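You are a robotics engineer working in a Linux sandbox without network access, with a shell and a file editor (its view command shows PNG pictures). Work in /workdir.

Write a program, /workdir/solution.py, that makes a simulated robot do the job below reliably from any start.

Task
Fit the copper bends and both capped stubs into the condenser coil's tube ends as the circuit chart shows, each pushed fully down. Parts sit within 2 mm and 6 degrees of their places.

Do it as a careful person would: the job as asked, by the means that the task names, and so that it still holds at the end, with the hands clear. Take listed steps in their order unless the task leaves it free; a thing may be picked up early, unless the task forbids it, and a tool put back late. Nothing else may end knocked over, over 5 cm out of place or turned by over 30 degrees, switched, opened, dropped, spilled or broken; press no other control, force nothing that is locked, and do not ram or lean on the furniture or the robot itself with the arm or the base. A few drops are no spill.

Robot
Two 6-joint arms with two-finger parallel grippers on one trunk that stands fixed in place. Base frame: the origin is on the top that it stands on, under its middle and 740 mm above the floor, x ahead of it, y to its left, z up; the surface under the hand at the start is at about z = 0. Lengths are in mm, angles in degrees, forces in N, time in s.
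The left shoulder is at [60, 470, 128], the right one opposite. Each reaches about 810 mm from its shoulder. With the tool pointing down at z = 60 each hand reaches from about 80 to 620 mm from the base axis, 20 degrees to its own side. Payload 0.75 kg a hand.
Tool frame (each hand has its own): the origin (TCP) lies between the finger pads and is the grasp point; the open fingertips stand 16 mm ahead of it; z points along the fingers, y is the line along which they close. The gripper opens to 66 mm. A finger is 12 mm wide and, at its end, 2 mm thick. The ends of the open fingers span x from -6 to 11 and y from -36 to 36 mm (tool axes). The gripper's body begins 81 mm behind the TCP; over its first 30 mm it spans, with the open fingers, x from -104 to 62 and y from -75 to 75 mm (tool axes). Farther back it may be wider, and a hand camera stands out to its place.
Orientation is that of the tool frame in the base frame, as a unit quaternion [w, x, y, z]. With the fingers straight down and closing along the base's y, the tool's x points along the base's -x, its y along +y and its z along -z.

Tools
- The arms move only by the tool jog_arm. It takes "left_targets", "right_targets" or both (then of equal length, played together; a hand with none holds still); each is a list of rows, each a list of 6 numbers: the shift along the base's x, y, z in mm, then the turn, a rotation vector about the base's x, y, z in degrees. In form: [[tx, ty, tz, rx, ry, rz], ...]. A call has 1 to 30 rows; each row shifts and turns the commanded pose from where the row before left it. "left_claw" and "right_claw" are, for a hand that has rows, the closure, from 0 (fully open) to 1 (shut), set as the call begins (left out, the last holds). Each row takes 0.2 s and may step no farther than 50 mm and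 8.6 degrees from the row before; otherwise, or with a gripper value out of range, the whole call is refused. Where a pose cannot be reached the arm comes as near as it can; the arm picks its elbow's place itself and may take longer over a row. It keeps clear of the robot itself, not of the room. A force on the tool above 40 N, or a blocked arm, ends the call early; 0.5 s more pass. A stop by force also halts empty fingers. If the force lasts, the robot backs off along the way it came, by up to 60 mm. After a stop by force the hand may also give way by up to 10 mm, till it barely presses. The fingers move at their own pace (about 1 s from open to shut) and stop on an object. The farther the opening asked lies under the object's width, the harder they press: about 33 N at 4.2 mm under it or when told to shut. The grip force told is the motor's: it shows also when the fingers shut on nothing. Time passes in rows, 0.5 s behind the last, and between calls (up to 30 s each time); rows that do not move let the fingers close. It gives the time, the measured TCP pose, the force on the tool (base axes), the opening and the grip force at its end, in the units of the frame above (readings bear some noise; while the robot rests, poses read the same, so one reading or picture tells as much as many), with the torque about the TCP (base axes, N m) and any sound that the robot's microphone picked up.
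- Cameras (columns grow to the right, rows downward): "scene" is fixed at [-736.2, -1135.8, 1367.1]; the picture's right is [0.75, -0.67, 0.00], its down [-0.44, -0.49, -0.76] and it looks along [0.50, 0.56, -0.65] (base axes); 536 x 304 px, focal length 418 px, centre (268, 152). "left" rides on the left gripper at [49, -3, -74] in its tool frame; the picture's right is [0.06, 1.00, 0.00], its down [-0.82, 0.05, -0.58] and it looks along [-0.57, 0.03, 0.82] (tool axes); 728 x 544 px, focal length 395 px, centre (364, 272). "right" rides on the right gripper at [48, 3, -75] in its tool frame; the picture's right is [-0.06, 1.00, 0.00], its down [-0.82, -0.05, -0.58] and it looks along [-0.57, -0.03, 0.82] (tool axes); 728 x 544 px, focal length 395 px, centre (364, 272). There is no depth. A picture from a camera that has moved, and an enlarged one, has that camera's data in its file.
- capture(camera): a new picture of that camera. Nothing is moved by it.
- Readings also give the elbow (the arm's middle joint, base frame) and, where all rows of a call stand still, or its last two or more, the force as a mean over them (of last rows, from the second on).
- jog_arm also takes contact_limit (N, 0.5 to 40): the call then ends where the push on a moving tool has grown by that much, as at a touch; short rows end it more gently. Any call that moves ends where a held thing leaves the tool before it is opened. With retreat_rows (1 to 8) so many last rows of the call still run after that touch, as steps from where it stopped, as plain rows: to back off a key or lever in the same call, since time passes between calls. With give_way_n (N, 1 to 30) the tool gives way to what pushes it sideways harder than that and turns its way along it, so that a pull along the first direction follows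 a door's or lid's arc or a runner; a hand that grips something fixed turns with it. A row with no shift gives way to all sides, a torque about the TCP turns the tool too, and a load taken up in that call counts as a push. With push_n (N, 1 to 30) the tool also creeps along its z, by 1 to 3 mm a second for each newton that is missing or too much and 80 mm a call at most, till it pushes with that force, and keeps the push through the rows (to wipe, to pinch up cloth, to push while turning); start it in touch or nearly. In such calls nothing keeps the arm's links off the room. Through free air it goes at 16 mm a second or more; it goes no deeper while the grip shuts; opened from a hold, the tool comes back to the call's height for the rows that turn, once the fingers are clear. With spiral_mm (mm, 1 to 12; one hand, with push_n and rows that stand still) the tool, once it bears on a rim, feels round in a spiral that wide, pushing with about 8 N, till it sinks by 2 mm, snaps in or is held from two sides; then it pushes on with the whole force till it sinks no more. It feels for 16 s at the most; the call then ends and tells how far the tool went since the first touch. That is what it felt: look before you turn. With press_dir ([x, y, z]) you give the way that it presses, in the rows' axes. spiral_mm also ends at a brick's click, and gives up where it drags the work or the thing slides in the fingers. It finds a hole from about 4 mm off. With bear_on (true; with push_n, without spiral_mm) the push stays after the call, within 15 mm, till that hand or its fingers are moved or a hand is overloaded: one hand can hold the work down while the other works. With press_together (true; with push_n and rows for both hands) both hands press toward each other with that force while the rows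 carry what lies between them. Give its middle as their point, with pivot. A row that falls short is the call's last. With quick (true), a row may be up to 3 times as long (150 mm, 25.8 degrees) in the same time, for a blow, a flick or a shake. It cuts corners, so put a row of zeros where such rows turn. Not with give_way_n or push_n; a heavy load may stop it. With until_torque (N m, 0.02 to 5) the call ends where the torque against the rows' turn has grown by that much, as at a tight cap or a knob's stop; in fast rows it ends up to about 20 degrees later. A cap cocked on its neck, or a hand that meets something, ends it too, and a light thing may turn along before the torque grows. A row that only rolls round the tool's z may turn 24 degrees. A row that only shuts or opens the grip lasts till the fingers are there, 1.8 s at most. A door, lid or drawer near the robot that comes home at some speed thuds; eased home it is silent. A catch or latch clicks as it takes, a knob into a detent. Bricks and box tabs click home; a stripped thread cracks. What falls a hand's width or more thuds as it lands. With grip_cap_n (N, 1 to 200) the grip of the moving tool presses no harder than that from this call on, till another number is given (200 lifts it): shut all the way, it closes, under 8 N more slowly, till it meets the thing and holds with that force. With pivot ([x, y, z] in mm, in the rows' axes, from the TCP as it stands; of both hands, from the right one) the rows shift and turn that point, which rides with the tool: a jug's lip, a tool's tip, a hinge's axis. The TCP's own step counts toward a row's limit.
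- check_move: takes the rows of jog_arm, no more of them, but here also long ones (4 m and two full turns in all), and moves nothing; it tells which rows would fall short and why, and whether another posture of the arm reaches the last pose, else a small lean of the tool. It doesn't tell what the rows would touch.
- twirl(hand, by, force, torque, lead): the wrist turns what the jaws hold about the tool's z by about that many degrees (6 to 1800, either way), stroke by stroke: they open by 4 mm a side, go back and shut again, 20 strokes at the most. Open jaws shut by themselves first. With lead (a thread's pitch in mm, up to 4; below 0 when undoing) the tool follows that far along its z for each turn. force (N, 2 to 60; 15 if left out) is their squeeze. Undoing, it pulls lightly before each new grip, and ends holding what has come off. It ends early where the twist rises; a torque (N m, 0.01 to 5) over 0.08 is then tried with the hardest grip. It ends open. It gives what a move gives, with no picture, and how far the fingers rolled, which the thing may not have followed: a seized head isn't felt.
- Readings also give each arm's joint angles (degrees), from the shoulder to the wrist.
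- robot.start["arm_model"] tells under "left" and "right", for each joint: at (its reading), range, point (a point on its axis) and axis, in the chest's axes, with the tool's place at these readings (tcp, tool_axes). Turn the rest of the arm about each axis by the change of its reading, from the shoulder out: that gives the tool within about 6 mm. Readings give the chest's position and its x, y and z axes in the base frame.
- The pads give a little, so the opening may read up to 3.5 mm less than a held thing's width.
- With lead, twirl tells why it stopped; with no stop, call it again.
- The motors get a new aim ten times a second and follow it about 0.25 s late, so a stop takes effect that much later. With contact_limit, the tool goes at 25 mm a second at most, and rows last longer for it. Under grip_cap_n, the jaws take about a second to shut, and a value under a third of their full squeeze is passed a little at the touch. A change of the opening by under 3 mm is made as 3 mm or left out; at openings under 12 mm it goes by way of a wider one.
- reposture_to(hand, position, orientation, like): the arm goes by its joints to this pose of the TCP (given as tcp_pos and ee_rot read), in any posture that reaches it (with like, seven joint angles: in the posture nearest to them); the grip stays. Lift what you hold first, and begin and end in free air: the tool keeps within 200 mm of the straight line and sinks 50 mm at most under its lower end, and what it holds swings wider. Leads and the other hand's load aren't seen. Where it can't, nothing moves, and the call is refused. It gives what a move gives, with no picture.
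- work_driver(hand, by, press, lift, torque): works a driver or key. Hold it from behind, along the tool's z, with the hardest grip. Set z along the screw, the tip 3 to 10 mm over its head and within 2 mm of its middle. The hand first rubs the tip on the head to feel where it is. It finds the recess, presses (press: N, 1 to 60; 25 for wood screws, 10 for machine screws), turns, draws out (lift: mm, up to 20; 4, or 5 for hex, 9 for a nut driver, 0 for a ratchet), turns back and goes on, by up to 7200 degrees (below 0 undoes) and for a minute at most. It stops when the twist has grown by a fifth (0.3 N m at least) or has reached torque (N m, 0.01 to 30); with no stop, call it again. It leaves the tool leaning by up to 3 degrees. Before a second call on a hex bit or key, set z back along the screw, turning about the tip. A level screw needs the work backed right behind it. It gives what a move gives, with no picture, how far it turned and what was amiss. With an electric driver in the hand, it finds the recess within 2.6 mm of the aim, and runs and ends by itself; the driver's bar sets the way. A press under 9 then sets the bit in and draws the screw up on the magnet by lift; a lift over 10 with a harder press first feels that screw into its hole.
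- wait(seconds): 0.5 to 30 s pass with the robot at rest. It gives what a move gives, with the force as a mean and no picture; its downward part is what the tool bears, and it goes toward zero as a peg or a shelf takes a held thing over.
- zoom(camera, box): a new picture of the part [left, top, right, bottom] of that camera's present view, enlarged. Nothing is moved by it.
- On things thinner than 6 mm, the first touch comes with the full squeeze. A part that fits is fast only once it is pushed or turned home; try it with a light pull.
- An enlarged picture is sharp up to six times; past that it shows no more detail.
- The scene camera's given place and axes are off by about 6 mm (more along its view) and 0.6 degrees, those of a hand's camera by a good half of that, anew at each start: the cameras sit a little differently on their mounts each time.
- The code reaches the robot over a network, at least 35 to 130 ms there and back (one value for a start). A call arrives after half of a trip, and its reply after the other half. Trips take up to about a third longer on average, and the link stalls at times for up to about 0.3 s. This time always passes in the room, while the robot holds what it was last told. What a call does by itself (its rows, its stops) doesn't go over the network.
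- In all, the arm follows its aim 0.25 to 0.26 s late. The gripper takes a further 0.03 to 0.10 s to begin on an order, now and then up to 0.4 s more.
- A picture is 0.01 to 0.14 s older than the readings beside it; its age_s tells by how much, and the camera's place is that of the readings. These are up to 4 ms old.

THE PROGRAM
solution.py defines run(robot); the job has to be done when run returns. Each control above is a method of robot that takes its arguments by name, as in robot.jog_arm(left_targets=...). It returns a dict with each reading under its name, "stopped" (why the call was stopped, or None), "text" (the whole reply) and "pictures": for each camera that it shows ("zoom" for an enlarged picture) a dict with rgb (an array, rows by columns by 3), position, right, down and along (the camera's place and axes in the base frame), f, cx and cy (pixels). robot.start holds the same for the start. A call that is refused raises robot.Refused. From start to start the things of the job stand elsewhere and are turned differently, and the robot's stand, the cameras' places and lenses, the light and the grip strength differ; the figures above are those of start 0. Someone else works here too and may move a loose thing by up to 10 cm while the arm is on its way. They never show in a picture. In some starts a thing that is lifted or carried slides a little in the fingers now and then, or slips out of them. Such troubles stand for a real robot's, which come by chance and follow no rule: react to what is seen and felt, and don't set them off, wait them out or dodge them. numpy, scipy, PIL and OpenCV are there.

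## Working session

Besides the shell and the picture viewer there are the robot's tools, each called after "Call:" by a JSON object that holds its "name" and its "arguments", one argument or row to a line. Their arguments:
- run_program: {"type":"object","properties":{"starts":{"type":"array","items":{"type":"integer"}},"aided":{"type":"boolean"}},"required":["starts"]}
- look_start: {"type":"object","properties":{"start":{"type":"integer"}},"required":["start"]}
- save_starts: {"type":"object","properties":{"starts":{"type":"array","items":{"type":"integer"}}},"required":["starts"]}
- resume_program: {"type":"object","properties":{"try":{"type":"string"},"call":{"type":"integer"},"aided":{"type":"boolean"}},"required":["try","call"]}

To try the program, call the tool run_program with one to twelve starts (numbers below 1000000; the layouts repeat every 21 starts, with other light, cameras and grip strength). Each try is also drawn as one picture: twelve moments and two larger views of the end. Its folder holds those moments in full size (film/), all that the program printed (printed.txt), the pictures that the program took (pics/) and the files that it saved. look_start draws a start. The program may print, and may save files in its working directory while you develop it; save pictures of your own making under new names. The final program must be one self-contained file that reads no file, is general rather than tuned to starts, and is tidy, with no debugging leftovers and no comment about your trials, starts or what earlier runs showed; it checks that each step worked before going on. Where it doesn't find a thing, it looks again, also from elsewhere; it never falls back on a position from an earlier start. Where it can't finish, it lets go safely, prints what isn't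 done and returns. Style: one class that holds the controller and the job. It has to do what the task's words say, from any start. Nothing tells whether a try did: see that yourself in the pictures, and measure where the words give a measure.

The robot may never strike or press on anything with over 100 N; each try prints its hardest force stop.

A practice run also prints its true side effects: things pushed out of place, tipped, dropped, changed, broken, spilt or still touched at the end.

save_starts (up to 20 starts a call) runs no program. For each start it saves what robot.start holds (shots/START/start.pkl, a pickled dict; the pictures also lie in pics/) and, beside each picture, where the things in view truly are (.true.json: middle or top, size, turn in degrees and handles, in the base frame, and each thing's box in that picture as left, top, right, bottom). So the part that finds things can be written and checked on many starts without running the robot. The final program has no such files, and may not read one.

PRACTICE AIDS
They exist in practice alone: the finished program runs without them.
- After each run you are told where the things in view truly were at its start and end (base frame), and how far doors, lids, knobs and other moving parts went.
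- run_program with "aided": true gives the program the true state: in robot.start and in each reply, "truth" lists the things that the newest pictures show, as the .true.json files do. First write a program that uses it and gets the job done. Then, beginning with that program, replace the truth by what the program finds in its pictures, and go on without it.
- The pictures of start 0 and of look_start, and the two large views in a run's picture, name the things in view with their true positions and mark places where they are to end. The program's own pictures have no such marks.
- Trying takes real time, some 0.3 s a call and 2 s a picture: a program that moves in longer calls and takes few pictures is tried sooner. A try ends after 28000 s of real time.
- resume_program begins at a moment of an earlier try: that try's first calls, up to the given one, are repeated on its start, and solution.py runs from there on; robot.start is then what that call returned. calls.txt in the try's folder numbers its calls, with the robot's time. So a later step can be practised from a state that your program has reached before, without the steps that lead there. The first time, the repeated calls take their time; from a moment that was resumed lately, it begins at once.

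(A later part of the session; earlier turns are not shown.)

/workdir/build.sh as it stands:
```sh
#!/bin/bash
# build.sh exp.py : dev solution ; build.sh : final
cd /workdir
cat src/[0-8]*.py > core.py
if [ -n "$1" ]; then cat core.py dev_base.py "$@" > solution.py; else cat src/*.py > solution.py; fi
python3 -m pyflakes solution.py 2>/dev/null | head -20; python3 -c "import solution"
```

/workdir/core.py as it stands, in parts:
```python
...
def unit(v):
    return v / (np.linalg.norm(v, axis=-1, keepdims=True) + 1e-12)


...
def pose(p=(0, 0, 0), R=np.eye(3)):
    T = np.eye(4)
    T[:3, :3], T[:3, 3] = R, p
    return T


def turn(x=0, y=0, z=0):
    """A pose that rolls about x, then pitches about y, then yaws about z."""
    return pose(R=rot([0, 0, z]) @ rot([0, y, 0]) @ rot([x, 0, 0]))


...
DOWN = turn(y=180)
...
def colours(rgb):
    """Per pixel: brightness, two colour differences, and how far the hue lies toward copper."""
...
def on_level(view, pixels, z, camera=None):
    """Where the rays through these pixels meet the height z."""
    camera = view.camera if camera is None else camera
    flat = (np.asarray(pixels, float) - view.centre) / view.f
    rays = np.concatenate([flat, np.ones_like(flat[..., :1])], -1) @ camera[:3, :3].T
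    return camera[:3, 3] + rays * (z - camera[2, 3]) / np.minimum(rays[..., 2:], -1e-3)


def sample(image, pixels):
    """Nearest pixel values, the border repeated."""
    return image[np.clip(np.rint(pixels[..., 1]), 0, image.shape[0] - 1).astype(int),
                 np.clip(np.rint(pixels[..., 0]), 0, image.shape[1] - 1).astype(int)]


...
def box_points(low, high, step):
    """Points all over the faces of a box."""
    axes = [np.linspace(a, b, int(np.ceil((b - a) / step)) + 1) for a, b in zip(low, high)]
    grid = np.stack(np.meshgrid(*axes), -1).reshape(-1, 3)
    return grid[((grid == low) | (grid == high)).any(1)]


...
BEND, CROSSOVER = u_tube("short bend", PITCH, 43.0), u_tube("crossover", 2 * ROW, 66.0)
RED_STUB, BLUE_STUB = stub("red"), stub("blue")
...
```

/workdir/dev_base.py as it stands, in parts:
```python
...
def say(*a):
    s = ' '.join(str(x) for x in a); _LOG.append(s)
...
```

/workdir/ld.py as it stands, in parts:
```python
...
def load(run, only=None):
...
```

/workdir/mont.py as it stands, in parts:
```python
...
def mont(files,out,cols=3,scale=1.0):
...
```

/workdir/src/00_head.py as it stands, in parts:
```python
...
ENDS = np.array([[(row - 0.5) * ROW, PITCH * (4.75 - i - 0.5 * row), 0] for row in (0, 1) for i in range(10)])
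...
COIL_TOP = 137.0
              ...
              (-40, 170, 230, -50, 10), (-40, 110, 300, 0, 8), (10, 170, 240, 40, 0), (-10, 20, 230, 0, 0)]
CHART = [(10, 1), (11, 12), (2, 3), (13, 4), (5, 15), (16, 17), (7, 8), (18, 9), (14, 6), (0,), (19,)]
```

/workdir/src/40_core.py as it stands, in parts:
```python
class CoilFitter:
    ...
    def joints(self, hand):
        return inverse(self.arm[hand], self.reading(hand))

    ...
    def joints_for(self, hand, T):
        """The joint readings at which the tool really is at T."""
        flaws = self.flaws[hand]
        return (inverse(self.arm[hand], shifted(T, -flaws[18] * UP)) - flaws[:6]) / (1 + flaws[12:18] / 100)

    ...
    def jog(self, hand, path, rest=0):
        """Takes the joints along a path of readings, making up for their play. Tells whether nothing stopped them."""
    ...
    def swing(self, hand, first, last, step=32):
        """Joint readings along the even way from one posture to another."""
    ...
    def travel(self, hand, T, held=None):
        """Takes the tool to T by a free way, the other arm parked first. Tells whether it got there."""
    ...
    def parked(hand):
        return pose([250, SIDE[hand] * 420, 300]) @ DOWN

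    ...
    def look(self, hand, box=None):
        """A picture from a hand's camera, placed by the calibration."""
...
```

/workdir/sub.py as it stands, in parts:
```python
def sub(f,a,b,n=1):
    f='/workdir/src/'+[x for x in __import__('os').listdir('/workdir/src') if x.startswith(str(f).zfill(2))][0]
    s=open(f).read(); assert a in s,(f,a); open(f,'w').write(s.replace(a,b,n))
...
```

```bash
cd /workdir && python3 - <<'E'
from ld import *
ims=[]
for run in ('012_start24','012_start1'):
    vs,me=load(run,[0,6])
    for k in (0,6): print(vs[k].n,vs[k].hand,vs[k].camera[:3,3]); ims.append(vs[k].rgb[...,::-1])
mont(ims,'tmp/o.png',2,0.9)
E
python3 - <<'E'
import json,glob
for n in range(21):
    t=json.load(open(glob.glob(f'/workdir/shots/{n}/pics/*scene*.true.json')[0]))
    t=t if isinstance(t,list) else t.get('things',t)
    print(n,[ (x['name'][:14],x['centre'],x.get('yaw')) for x in t if not any(w in x['name'] for w in ('bend','stub','cross'))])
E
```

```text
3 left [202.8 415.4 374.6]
15 right [ 199.5 -417.5  373.6]
3 left [199.8 420.5 380.6]
15 right [ 200.5 -419.2  378.3]
0 [('circuit chart', [470.0, -480.0, 133.0], -108.0)]
1 [('circuit chart', [481.0, -458.0, 133.0], -107.0)]
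2 [('circuit chart', [478.0, -455.0, 133.0], -106.0)]
3 [('leaflet', [484.0, 451.0, 133.0], -76.0), ('circuit chart', [469.0, -467.0, 133.0], -111.0)]
4 [('circuit chart', [479.0, -445.0, 133.0], -107.0), ('leaflet', [478.0, 505.0, 133.0], -74.0)]
5 [('circuit chart', [478.0, -405.0, 133.0], -106.0), ('leaflet', [478.0, 505.0, 133.0], -74.0)]
6 [('leaflet', [472.0, 511.0, 133.0], -71.0), ('circuit chart', [478.0, -405.0, 133.0], -106.0)]
7 [('circuit chart', [469.0, -506.0, 133.0], -108.0)]
8 [('leaflet', [477.0, 476.0, 133.0], -73.0), ('circuit chart', [478.0, -455.0, 133.0], -106.0)]
9 [('leaflet', [472.0, 460.0, 133.0], -72.0), ('circuit chart', [478.0, -455.0, 133.0], -106.0)]
10 [('leaflet', [464.0, 535.0, 133.0], -71.0), ('circuit chart', [476.0, -403.0, 133.0], -106.0)]
11 [('circuit chart', [484.0, -493.0, 133.0], -105.0)]
12 [('circuit chart', [461.0, -417.0, 133.0], -109.0), ('leaflet', [482.0, 504.0, 133.0], -73.0)]
13 [('leaflet', [478.0, 455.0, 133.0], -74.0), ('circuit chart', [468.0, -480.0, 133.0], -111.0)]
14 [('leaflet', [478.0, 455.0, 133.0], -74.0), ('circuit chart', [477.0, -478.0, 133.0], -107.0)]
15 [('circuit chart', [473.0, -437.0, 133.0], -110.0)]
16 [('leaflet', [476.0, 416.0, 133.0], -71.0), ('circuit chart', [478.0, -505.0, 133.0], -106.0)]
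17 [('circuit chart', [478.0, -405.0, 133.0], -106.0)]
18 [('circuit chart', [474.0, -452.0, 133.0], -106.0)]
19 [('leaflet', [478.0, 505.0, 133.0], -74.0), ('circuit chart', [478.0, -405.0, 133.0], -106.0)]
20 [('circuit chart', [478.0, -484.0, 133.0], -105.0)]
```

View /workdir/tmp/o.png

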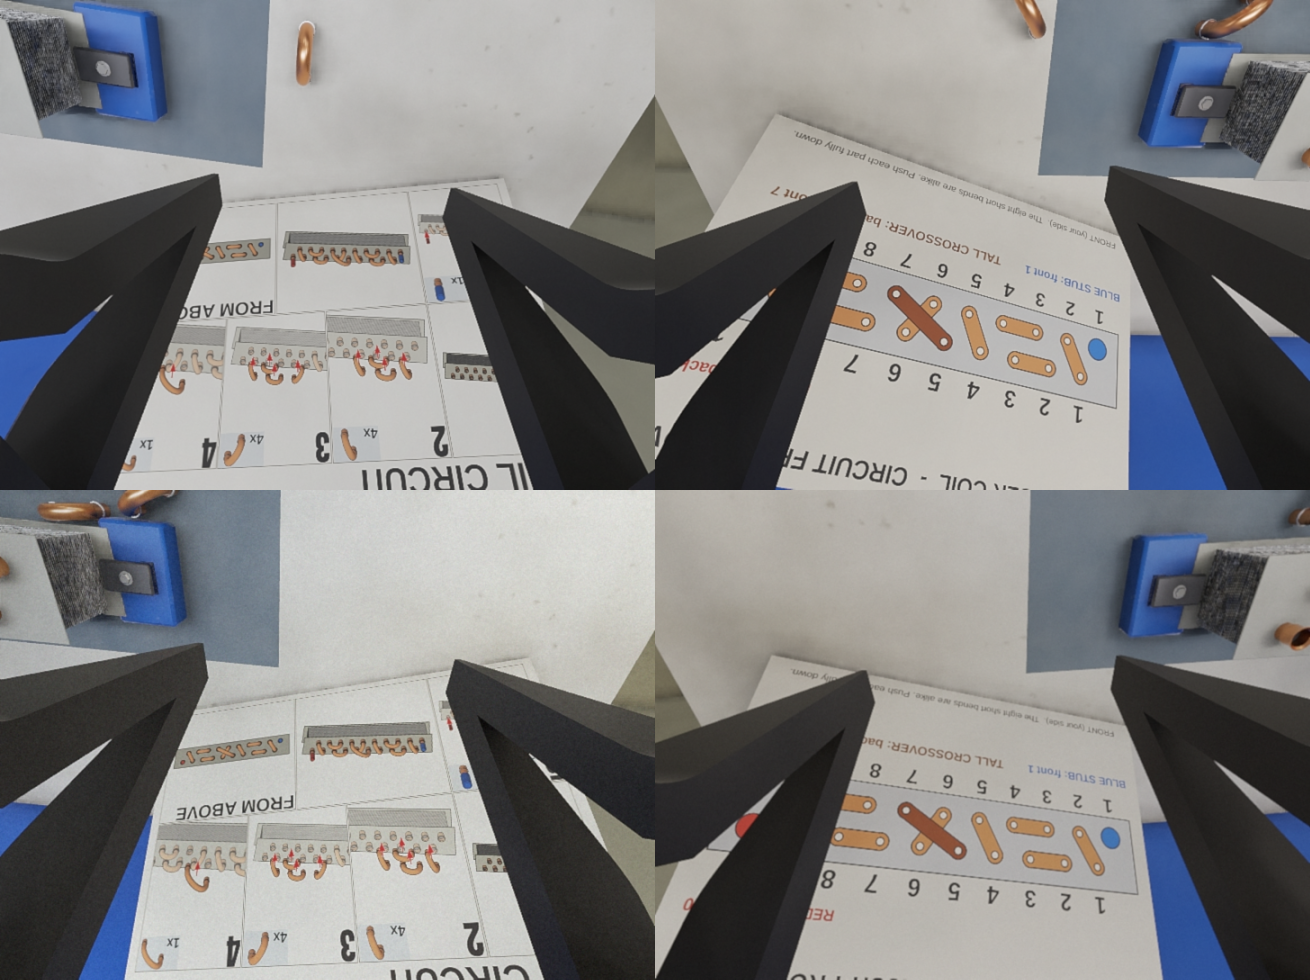

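```bash
cd /workdir && cat > e8.py <<'E'
class Exp(Dev):
    def main(self):
        hand='right'
        self.jog(hand, self.swing(hand, self.joints(hand), self.joints_for(hand, self.parked(hand))))
        for far in (230,280):
            T=pose([480,-457,133]) @ turn(y=-30, z=-17) @ DOWN @ pose([15,0,-far])
            say(self.travel(hand,T)); self.look(hand)
E
./build.sh e8.py
```

```text
(no output)
```

Call:
{"name": "run_program", "arguments": {
  "starts": [0,5,7,12,16,20]
}}

```text
start 0: the program ran to its end; ended at 6 s after 5 calls; force stops 0; side effects: none; picture: runs/013_start0/film.png
truly, at the start (base frame, mm): short copper bend middle [211.0, 45.0, 22.0], turned -99.0 degrees; short copper bend middle [180.0, 257.0, 27.0], turned 151.0 degrees; short copper bend middle [56.0, -235.0, 22.0], turned -97.0 degrees; short copper bend middle [161.0, -90.0, 32.0], turned 101.0 degrees; short copper bend middle [227.0, -34.0, 22.0], turned 82.0 degrees; short copper bend middle [102.0, -136.0, 32.0], turned 103.0 degrees; tall copper crossover middle [164.0, -258.0, 43.0], turned -90.0 degrees; red inlet stub middle [116.0, -260.0, 42.0], turned -90.0 degrees; circuit chart middle [470.0, -480.0, 133.0], turned -108.0 degrees
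truly, at the end (base frame, mm): short copper bend middle [211.0, 45.0, 22.0], turned -99.0 degrees; short copper bend middle [180.0, 257.0, 27.0], turned 151.0 degrees; short copper bend middle [56.0, -235.0, 22.0], turned -97.0 degrees; short copper bend middle [161.0, -90.0, 32.0], turned 101.0 degrees; short copper bend middle [227.0, -34.0, 22.0], turned 82.0 degrees; short copper bend middle [102.0, -136.0, 32.0], turned 103.0 degrees; red inlet stub middle [116.0, -260.0, 42.0], turned -90.0 degrees; circuit chart middle [470.0, -480.0, 133.0], turned -108.0 degrees

start 5: the program ran to its end; ended at 5 s after 5 calls; force stops 0; side effects: none; picture: runs/013_start5/film.png
truly, at the start (base frame, mm): short copper bend middle [194.0, 277.0, 27.0], turned 15.0 degrees; short copper bend middle [-25.0, 303.0, 22.0], turned 105.0 degrees; short copper bend middle [154.0, 353.0, 27.0], turned -109.0 degrees; short copper bend middle [41.0, -94.0, 22.0], turned 177.0 degrees; short copper bend middle [73.0, 245.0, 27.0], turned 179.0 degrees; short copper bend middle [225.0, 171.0, 22.0], turned 121.0 degrees; short copper bend middle [115.0, 201.0, 32.0], turned 30.0 degrees; short copper bend middle [55.0, -247.0, 22.0], turned -111.0 degrees; tall copper crossover middle [164.0, -208.0, 43.0], turned -90.0 degrees; blue outlet stub middle [116.0, 310.0, 42.0], turned -90.0 degrees; red inlet stub middle [116.0, -210.0, 42.0], turned -90.0 degrees; circuit chart middle [478.0, -405.0, 133.0], turned -106.0 degrees; leaflet middle [478.0, 505.0, 133.0], turned -74.0 degrees
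truly, at the end (base frame, mm): short copper bend middle [194.0, 277.0, 27.0], turned 15.0 degrees; short copper bend middle [-25.0, 303.0, 22.0], turned 105.0 degrees; short copper bend middle [154.0, 353.0, 27.0], turned -109.0 degrees; short copper bend middle [41.0, -94.0, 22.0], turned 177.0 degrees; short copper bend middle [73.0, 245.0, 27.0], turned 179.0 degrees; short copper bend middle [225.0, 171.0, 22.0], turned 121.0 degrees; short copper bend middle [115.0, 201.0, 32.0], turned 30.0 degrees; short copper bend middle [55.0, -247.0, 22.0], turned -111.0 degrees; tall copper crossover middle [164.0, -208.0, 43.0], turned -90.0 degrees; blue outlet stub middle [116.0, 310.0, 42.0], turned -90.0 degrees; red inlet stub middle [116.0, -210.0, 42.0], turned -90.0 degrees; circuit chart middle [478.0, -405.0, 133.0], turned -106.0 degrees; leaflet middle [478.0, 505.0, 133.0], turned -74.0 degrees

start 7: the program ran to its end; ended at 6 s after 5 calls; force stops 0; side effects: none; picture: runs/013_start7/film.png
truly, at the start (base frame, mm): short copper bend middle [81.0, 275.0, 22.0], turned -163.0 degrees; short copper bend middle [215.0, -31.0, 22.0], turned -161.0 degrees; short copper bend middle [29.0, -96.0, 22.0], turned -96.0 degrees; short copper bend middle [21.0, 168.0, 22.0], turned 46.0 degrees; short copper bend middle [146.0, 118.0, 32.0], turned 72.0 degrees; short copper bend middle [211.0, -82.0, 6.0], turned 132.0 degrees; short copper bend middle [210.0, 64.0, 22.0], turned -153.0 degrees; short copper bend middle [90.0, -4.0, 22.0], turned -78.0 degrees; tall copper crossover middle [164.0, -308.0, 43.0], turned -90.0 degrees; blue outlet stub middle [116.0, 210.0, 42.0], turned -90.0 degrees; red inlet stub middle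 [116.0, -310.0, 42.0], turned -90.0 degrees; circuit chart middle [469.0, -506.0, 133.0], turned -108.0 degrees
truly, at the end (base frame, mm): short copper bend middle [81.0, 275.0, 22.0], turned -163.0 degrees; short copper bend middle [215.0, -31.0, 22.0], turned -161.0 degrees; short copper bend middle [29.0, -96.0, 22.0], turned -96.0 degrees; short copper bend middle [21.0, 168.0, 22.0], turned 46.0 degrees; short copper bend middle [146.0, 118.0, 32.0], turned 72.0 degrees; short copper bend middle [211.0, -82.0, 6.0], turned 132.0 degrees; short copper bend middle [210.0, 64.0, 22.0], turned -153.0 degrees; short copper bend middle [90.0, -4.0, 22.0], turned -78.0 degrees; tall copper crossover middle [164.0, -308.0, 43.0], turned -90.0 degrees; blue outlet stub middle [116.0, 210.0, 42.0], turned -90.0 degrees; red inlet stub middle [116.0, -310.0, 42.0], turned -90.0 degrees; circuit chart middle [469.0, -506.0, 133.0], turned -108.0 degrees

start 12: the program ran to its end; ended at 6 s after 5 calls; force stops 0; side effects: none; picture: runs/013_start12/film.png
truly, at the start (base frame, mm): short copper bend middle [116.0, 184.0, 32.0], turned 18.0 degrees; short copper bend middle [269.0, 357.0, 6.0], turned -67.0 degrees; short copper bend middle [15.0, 129.0, 22.0], turned 60.0 degrees; short copper bend middle [-25.0, 257.0, 22.0], turned -14.0 degrees; short copper bend middle [251.0, -255.0, 22.0], turned 126.0 degrees; short copper bend middle [142.0, 59.0, 27.0], turned 140.0 degrees; short copper bend middle [97.0, 268.0, 27.0], turned -14.0 degrees; short copper bend middle [217.0, 145.0, 22.0], turned -42.0 degrees; tall copper crossover middle [164.0, -208.0, 43.0], turned -90.0 degrees; blue outlet stub middle [116.0, 310.0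, 42.0], turned -90.0 degrees; red inlet stub middle [116.0, -210.0, 42.0], turned -90.0 degrees; circuit chart middle [461.0, -417.0, 133.0], turned -109.0 degrees; leaflet middle [482.0, 504.0, 133.0], turned -73.0 degrees
truly, at the end (base frame, mm): short copper bend middle [116.0, 184.0, 32.0], turned 18.0 degrees; short copper bend middle [269.0, 357.0, 6.0], turned -67.0 degrees; short copper bend middle [15.0, 129.0, 22.0], turned 60.0 degrees; short copper bend middle [-25.0, 257.0, 22.0], turned -14.0 degrees; short copper bend middle [251.0, -255.0, 22.0], turned 126.0 degrees; short copper bend middle [142.0, 59.0, 27.0], turned 140.0 degrees; short copper bend middle [97.0, 268.0, 27.0], turned -14.0 degrees; short copper bend middle [217.0, 145.0, 22.0], turned -42.0 degrees; tall copper crossover middle [164.0, -208.0, 43.0], turned -90.0 degrees; blue outlet stub middle [116.0, 310.0, 42.0], turned -90.0 degrees; red inlet stub middle [116.0, -210.0, 42.0], turned -90.0 degrees; circuit chart middle [461.0, -417.0, 133.0], turned -109.0 degrees; leaflet middle [482.0, 504.0, 133.0], turned -73.0 degrees

start 16: the program ran to its end; ended at 5 s after 5 calls; force stops 0; side effects: none; picture: runs/013_start16/film.png
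truly, at the start (base frame, mm): short copper bend middle [129.0, -236.0, 32.0], turned -108.0 degrees; short copper bend middle [118.0, -160.0, 32.0], turned -139.0 degrees; short copper bend middle [54.0, -72.0, 22.0], turned -83.0 degrees; short copper bend middle [-34.0, 102.0, 22.0], turned 55.0 degrees; short copper bend middle [28.0, 154.0, 22.0], turned 73.0 degrees; short copper bend middle [198.0, -421.0, 22.0], turned 70.0 degrees; short copper bend middle [183.0, -64.0, 6.0], turned 158.0 degrees; short copper bend middle [1.0, -242.0, 22.0], turned 32.0 degrees; tall copper crossover middle [164.0, -308.0, 43.0], turned -90.0 degrees; blue outlet stub middle [116.0, 210.0, 42.0], turned -90.0 degrees; red inlet stub middle [116.0, -310.0, 42.0], turned -90.0 degrees; leaflet middle [476.0, 416.0, 133.0], turned -71.0 degrees; circuit chart middle [478.0, -505.0, 133.0], turned -106.0 degrees
truly, at the end (base frame, mm): short copper bend middle [129.0, -236.0, 32.0], turned -108.0 degrees; short copper bend middle [118.0, -160.0, 32.0], turned -139.0 degrees; short copper bend middle [54.0, -72.0, 22.0], turned -83.0 degrees; short copper bend middle [-34.0, 102.0, 22.0], turned 55.0 degrees; short copper bend middle [28.0, 154.0, 22.0], turned 73.0 degrees; short copper bend middle [198.0, -421.0, 22.0], turned 70.0 degrees; short copper bend middle [183.0, -64.0, 6.0], turned 158.0 degrees; short copper bend middle [1.0, -242.0, 22.0], turned 32.0 degrees; tall copper crossover middle [164.0, -308.0, 43.0], turned -90.0 degrees; blue outlet stub middle [116.0, 210.0, 42.0], turned -90.0 degrees; red inlet stub middle [116.0, -310.0, 42.0], turned -90.0 degrees; leaflet middle [476.0, 416.0, 133.0], turned -71.0 degrees; circuit chart middle [478.0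, -505.0, 133.0], turned -106.0 degrees

start 20: the program ran to its end; ended at 6 s after 5 calls; force stops 0; side effects: none; picture: runs/013_start20/film.png
truly, at the start (base frame, mm): short copper bend middle [53.0, -241.0, 22.0], turned 56.0 degrees; short copper bend middle [78.0, 66.0, 22.0], turned 117.0 degrees; short copper bend middle [161.0, 320.0, 11.0], turned -122.0 degrees; short copper bend middle [112.0, 166.0, 32.0], turned 132.0 degrees; short copper bend middle [38.0, 230.0, 22.0], turned 107.0 degrees; short copper bend middle [225.0, -372.0, 22.0], turned 66.0 degrees; short copper bend middle [207.0, -57.0, 6.0], turned -88.0 degrees; short copper bend middle [225.0, -115.0, 22.0], turned 88.0 degrees; tall copper crossover middle [164.0, -258.0, 43.0], turned -90.0 degrees; blue outlet stub middle [116.0, 260.0, 42.0], turned -90.0 degrees; red inlet stub middle [116.0, -260.0, 42.0], turned -90.0 degrees; circuit chart middle [478.0, -484.0, 133.0], turned -105.0 degrees
truly, at the end (base frame, mm): short copper bend middle [53.0, -241.0, 22.0], turned 56.0 degrees; short copper bend middle [78.0, 66.0, 22.0], turned 117.0 degrees; short copper bend middle [161.0, 320.0, 11.0], turned -122.0 degrees; short copper bend middle [112.0, 166.0, 32.0], turned 132.0 degrees; short copper bend middle [38.0, 230.0, 22.0], turned 107.0 degrees; short copper bend middle [225.0, -372.0, 22.0], turned 66.0 degrees; short copper bend middle [207.0, -57.0, 6.0], turned -88.0 degrees; short copper bend middle [225.0, -115.0, 22.0], turned 88.0 degrees; tall copper crossover middle [164.0, -258.0, 43.0], turned -90.0 degrees; blue outlet stub middle [116.0, 260.0, 42.0], turned -90.0 degrees; red inlet stub middle [116.0, -260.0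, 42.0], turned -90.0 degrees; circuit chart middle [478.0, -484.0, 133.0], turned -105.0 degrees
```

```bash
cd /workdir && python3 - <<'E'
from ld import *
ims=[]
for n in (0,5,7,12,16,20):
    vs,me=load(f'013_start{n}')
    ims.append(vs[0].rgb[...,::-1])
mont(ims,'tmp/o.png',3,0.65)
E
```

```text
(no output)
```

View /workdir/tmp/o.png

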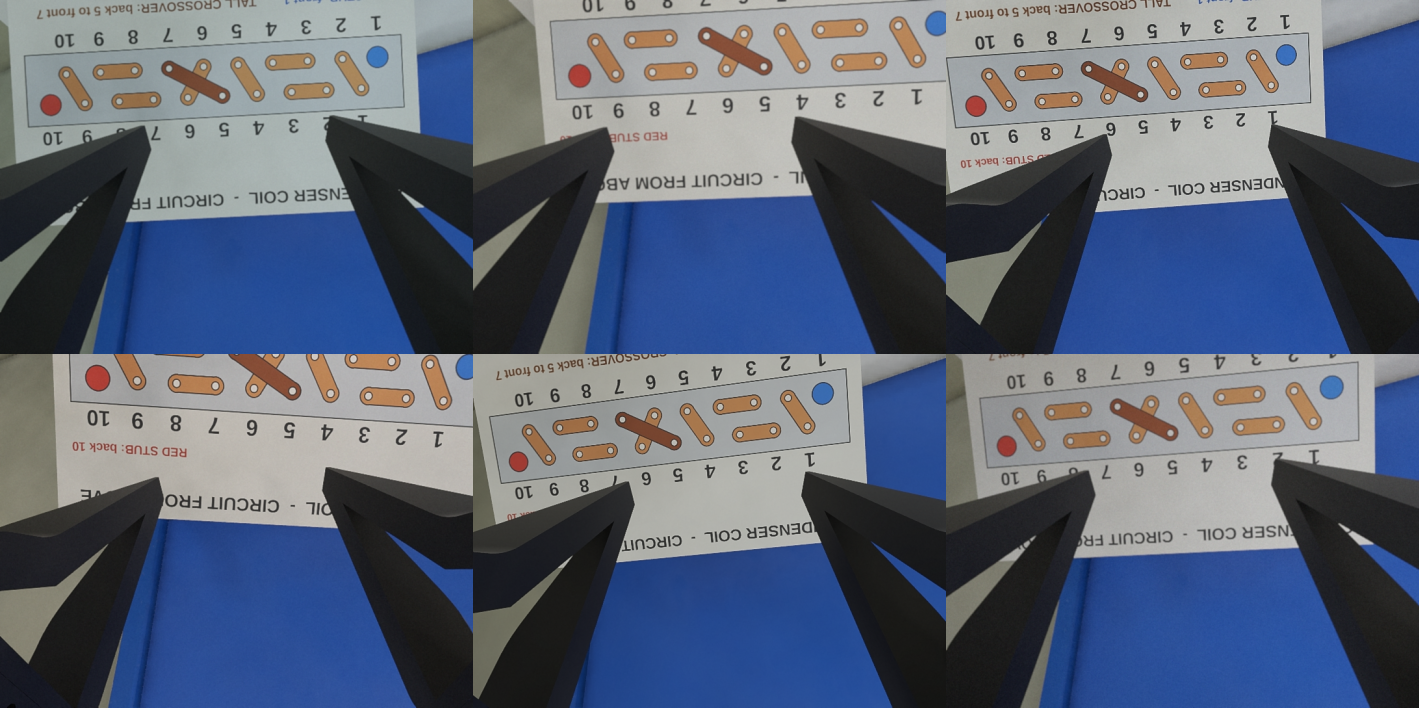

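```bash
cd /workdir && python3 - <<'E'
from ld import *
ims=[]
for n in (0,5,7,12,16,20):
    vs,me=load(f'013_start{n}')
    ims.append(vs[1].rgb[:260,:,::-1])
vs,me=load('013_start16'); v=vs[0]
q=np.float32([[15,62],[569,23],[575,135],[35,198]])
mont(ims,'tmp/o.png',2,0.9)
g=v.colours[...,0].astype(np.uint8)
lines=(cv2.morphologyEx(g,cv2.MORPH_BLACKHAT,np.ones((7,7),np.uint8))>12).astype(np.uint8)
for c in cv2.findContours(lines,cv2.RETR_LIST,cv2.CHAIN_APPROX_NONE)[0]:
    a=cv2.approxPolyDP(c,8,True)
    if len(a)==4 and cv2.contourArea(a)>8000: print(a[:,0].tolist(),cv2.contourArea(a,True)); q=np.float32(a[:,0])
H=cv2.getPerspectiveTransform(q,np.float32([[0,0],[0,200],[1000,200],[1000,0]]) if np.linalg.norm(q[0]-q[1])<200 else np.float32([[0,0],[1000,0],[1000,200],[0,200]]))
w=cv2.warpPerspective(v.rgb,H,(1000,200)); cv2.imwrite('tmp/w.png',w[...,::-1])
s=(w.max(2).astype(int)-w.min(2)>40).astype(np.uint8)
cs,h=cv2.findContours(s,cv2.RETR_CCOMP,cv2.CHAIN_APPROX_NONE)
print(sorted([(np.round(c[:,0].mean(0),1).tolist(),int(cv2.contourArea(c))) for c,x in zip(cs,h[0]) if x[3]>=0 or x[2]<0]))
E
```

```text
[[573, 25], [577, 135], [43, 196], [29, 96]] 57189.0
[[574, 21], [25, 95], [42, 199], [580, 136]] -60301.0
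[([64.5, 59.0], 2409), ([109.8, 141.3], 307), ([155.9, 59.0], 316), ([201.2, 141.4], 309), ([247.8, 59.1], 311), ([292.8, 141.7], 310), ([339.0, 59.0], 309), ([384.4, 141.5], 311), ([430.7, 59.2], 303), ([475.8, 141.8], 377), ([522.7, 59.2], 308), ([567.7, 141.8], 303), ([614.3, 59.2], 400), ([659.2, 142.0], 306), ([706.0, 59.1], 315), ([751.1, 142.0], 309), ([798.4, 59.4], 316), ([843.1, 142.0], 320), ([889.9, 59.3], 321), ([934.9, 141.9], 2361)]
```

View /workdir/tmp/o.png

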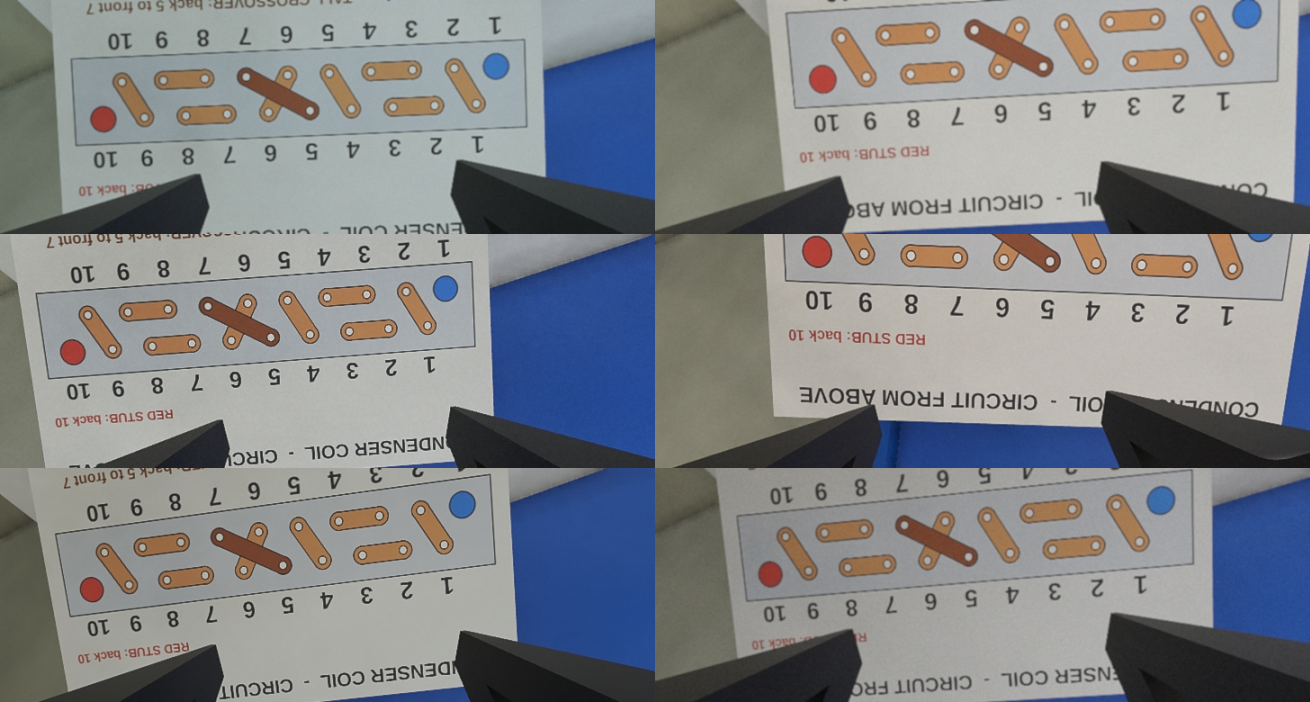

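```bash
cd /workdir && cat sub.py && cat > src/27_chart.py <<'E'
# ---------------------------------------------------------------- the circuit chart

def inks_at(view, to_picture, points):
    """The name of the ink at each of these points of the chart's diagram."""
    def colour(at):
        return sample(view.rgb, cv2.perspectiveTransform(np.array([at])[..., :2], to_picture)[0])

    tones = colour(points) / np.median(colour(box_points((-32, -190, 0), (32, 190, 0), 8)), 0)
    return np.array(list(INKS))[cdist(tones, list(INKS.values())).argmin(1)]


def read_circuit(view):
    """The parts and their tube ends as a picture of the chart shows them. None unless each end has one part."""
    lines = cv2.morphologyEx(view.colours[..., 0], cv2.MORPH_BLACKHAT, np.ones((7, 7))) > 9
    for contour in cv2.findContours(lines.astype(np.uint8), cv2.RETR_LIST, cv2.CHAIN_APPROX_NONE)[0]:
        corners = cv2.approxPolyDP(contour, 8, True)[:, 0]
        if len(corners) != 4 or cv2.contourArea(corners) < 8000:
            continue
        spots = on_level(view, corners, COIL_TOP)
        order = [k for pair in np.argsort(-spots[:, 1]).reshape(2, 2) for k in pair[np.argsort(spots[pair, 0])]]
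        to_picture = cv2.getPerspectiveTransform(np.float32(CHART_FRAME), np.float32(corners[order]))
        stubs = {"blue": BLUE_STUB, "red": RED_STUB}
        circuit = [(stubs[ink], (end,)) for end, ink in enumerate(inks_at(view, to_picture, ENDS)) if ink in stubs]
        for (part, ink), ends in itertools.product(((BEND, "orange"), (CROSSOVER, "brown")),
                                                   itertools.combinations(np.argsort(-ENDS[:, 1]).tolist(), 2)):
            first, last = ENDS[list(ends)]
            if abs(np.linalg.norm(last - first) - part.span) < 1:
                inks = inks_at(view, to_picture, np.linspace(first + 7 * unit(last - first),
                                                             last - 7 * unit(last - first), 9))
                if inks[0] == inks[-1] == ink and "paper" not in inks:
                    circuit.append((part, ends))
        if sorted(end for _, ends in circuit for end in ends) == list(range(len(ENDS))):
            return sorted(circuit, key=lambda link: (not link[0].span, link[0].span))
    return None


E
PYTHONPATH=. python3 - <<'E'
from sub import *
sub('00','''CHART = [(10, 1), (11, 12), (2, 3), (13, 4), (5, 15), (16, 17), (7, 8), (18, 9), (14, 6), (0,), (19,)]
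''','''CHART_FRAME = [(-39, 206), (39, 206), (-39, -206), (39, -206)]
INKS = {"paper": (1, 1, 1), "orange": (1.15, 0.78, 0.45), "brown": (0.8, 0.43, 0.3), "red": (1.03, 0.32, 0.25),
        "blue": (0.3, 0.66, 1.05)}
''')
E
./build.sh e8.py; python3 - <<'E'
from ld import *
for n in (0,5,7,12,16,20):
    vs,me=load(f'013_start{n}')
    for v in vs:
        c=read_circuit(v); print(n,c and [(p.name[:2],e) for p,e in c])
E
```

```text
def sub(f,a,b,n=1):
    f='/workdir/src/'+[x for x in __import__('os').listdir('/workdir/src') if x.startswith(str(f).zfill(2))][0]
    s=open(f).read(); assert a in s,(f,a); open(f,'w').write(s.replace(a,b,n))
def cut(f,a,b,new):
    f='/workdir/src/'+[x for x in __import__('os').listdir('/workdir/src') if x.startswith(str(f).zfill(2))][0]
    s=open(f).read(); i=s.index(a); j=s.index(b,i+1) if b else len(s); open(f,'w').write(s[:i]+new+s[j:])
0 [('sh', (10, 1)), ('sh', (11, 12)), ('sh', (2, 3)), ('sh', (13, 4)), ('sh', (5, 15)), ('sh', (16, 17)), ('sh', (7, 8)), ('sh', (18, 9)), ('cr', (14, 6)), ('bl', (0,)), ('re', (19,))]
0 [('sh', (10, 1)), ('sh', (11, 12)), ('sh', (2, 3)), ('sh', (13, 4)), ('sh', (5, 15)), ('sh', (16, 17)), ('sh', (7, 8)), ('sh', (18, 9)), ('cr', (14, 6)), ('bl', (0,)), ('re', (19,))]
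5 None
5 None
7 [('sh', (10, 1)), ('sh', (11, 12)), ('sh', (2, 3)), ('sh', (13, 4)), ('sh', (5, 15)), ('sh', (16, 17)), ('sh', (7, 8)), ('sh', (18, 9)), ('cr', (14, 6)), ('bl', (0,)), ('re', (19,))]
7 [('sh', (10, 1)), ('sh', (11, 12)), ('sh', (2, 3)), ('sh', (13, 4)), ('sh', (5, 15)), ('sh', (16, 17)), ('sh', (7, 8)), ('sh', (18, 9)), ('cr', (14, 6)), ('bl', (0,)), ('re', (19,))]
12 None
12 None
16 None
16 [('sh', (10, 1)), ('sh', (11, 12)), ('sh', (2, 3)), ('sh', (13, 4)), ('sh', (5, 15)), ('sh', (16, 17)), ('sh', (7, 8)), ('sh', (18, 9)), ('cr', (14, 6)), ('bl', (0,)), ('re', (19,))]
20 [('sh', (10, 1)), ('sh', (11, 12)), ('sh', (2, 3)), ('sh', (13, 4)), ('sh', (5, 15)), ('sh', (16, 17)), ('sh', (7, 8)), ('sh', (18, 9)), ('cr', (14, 6)), ('bl', (0,)), ('re', (19,))]
20 [('sh', (10, 1)), ('sh', (11, 12)), ('sh', (2, 3)), ('sh', (13, 4)), ('sh', (5, 15)), ('sh', (16, 17)), ('sh', (7, 8)), ('sh', (18, 9)), ('cr', (14, 6)), ('bl', (0,)), ('re', (19,))]
```

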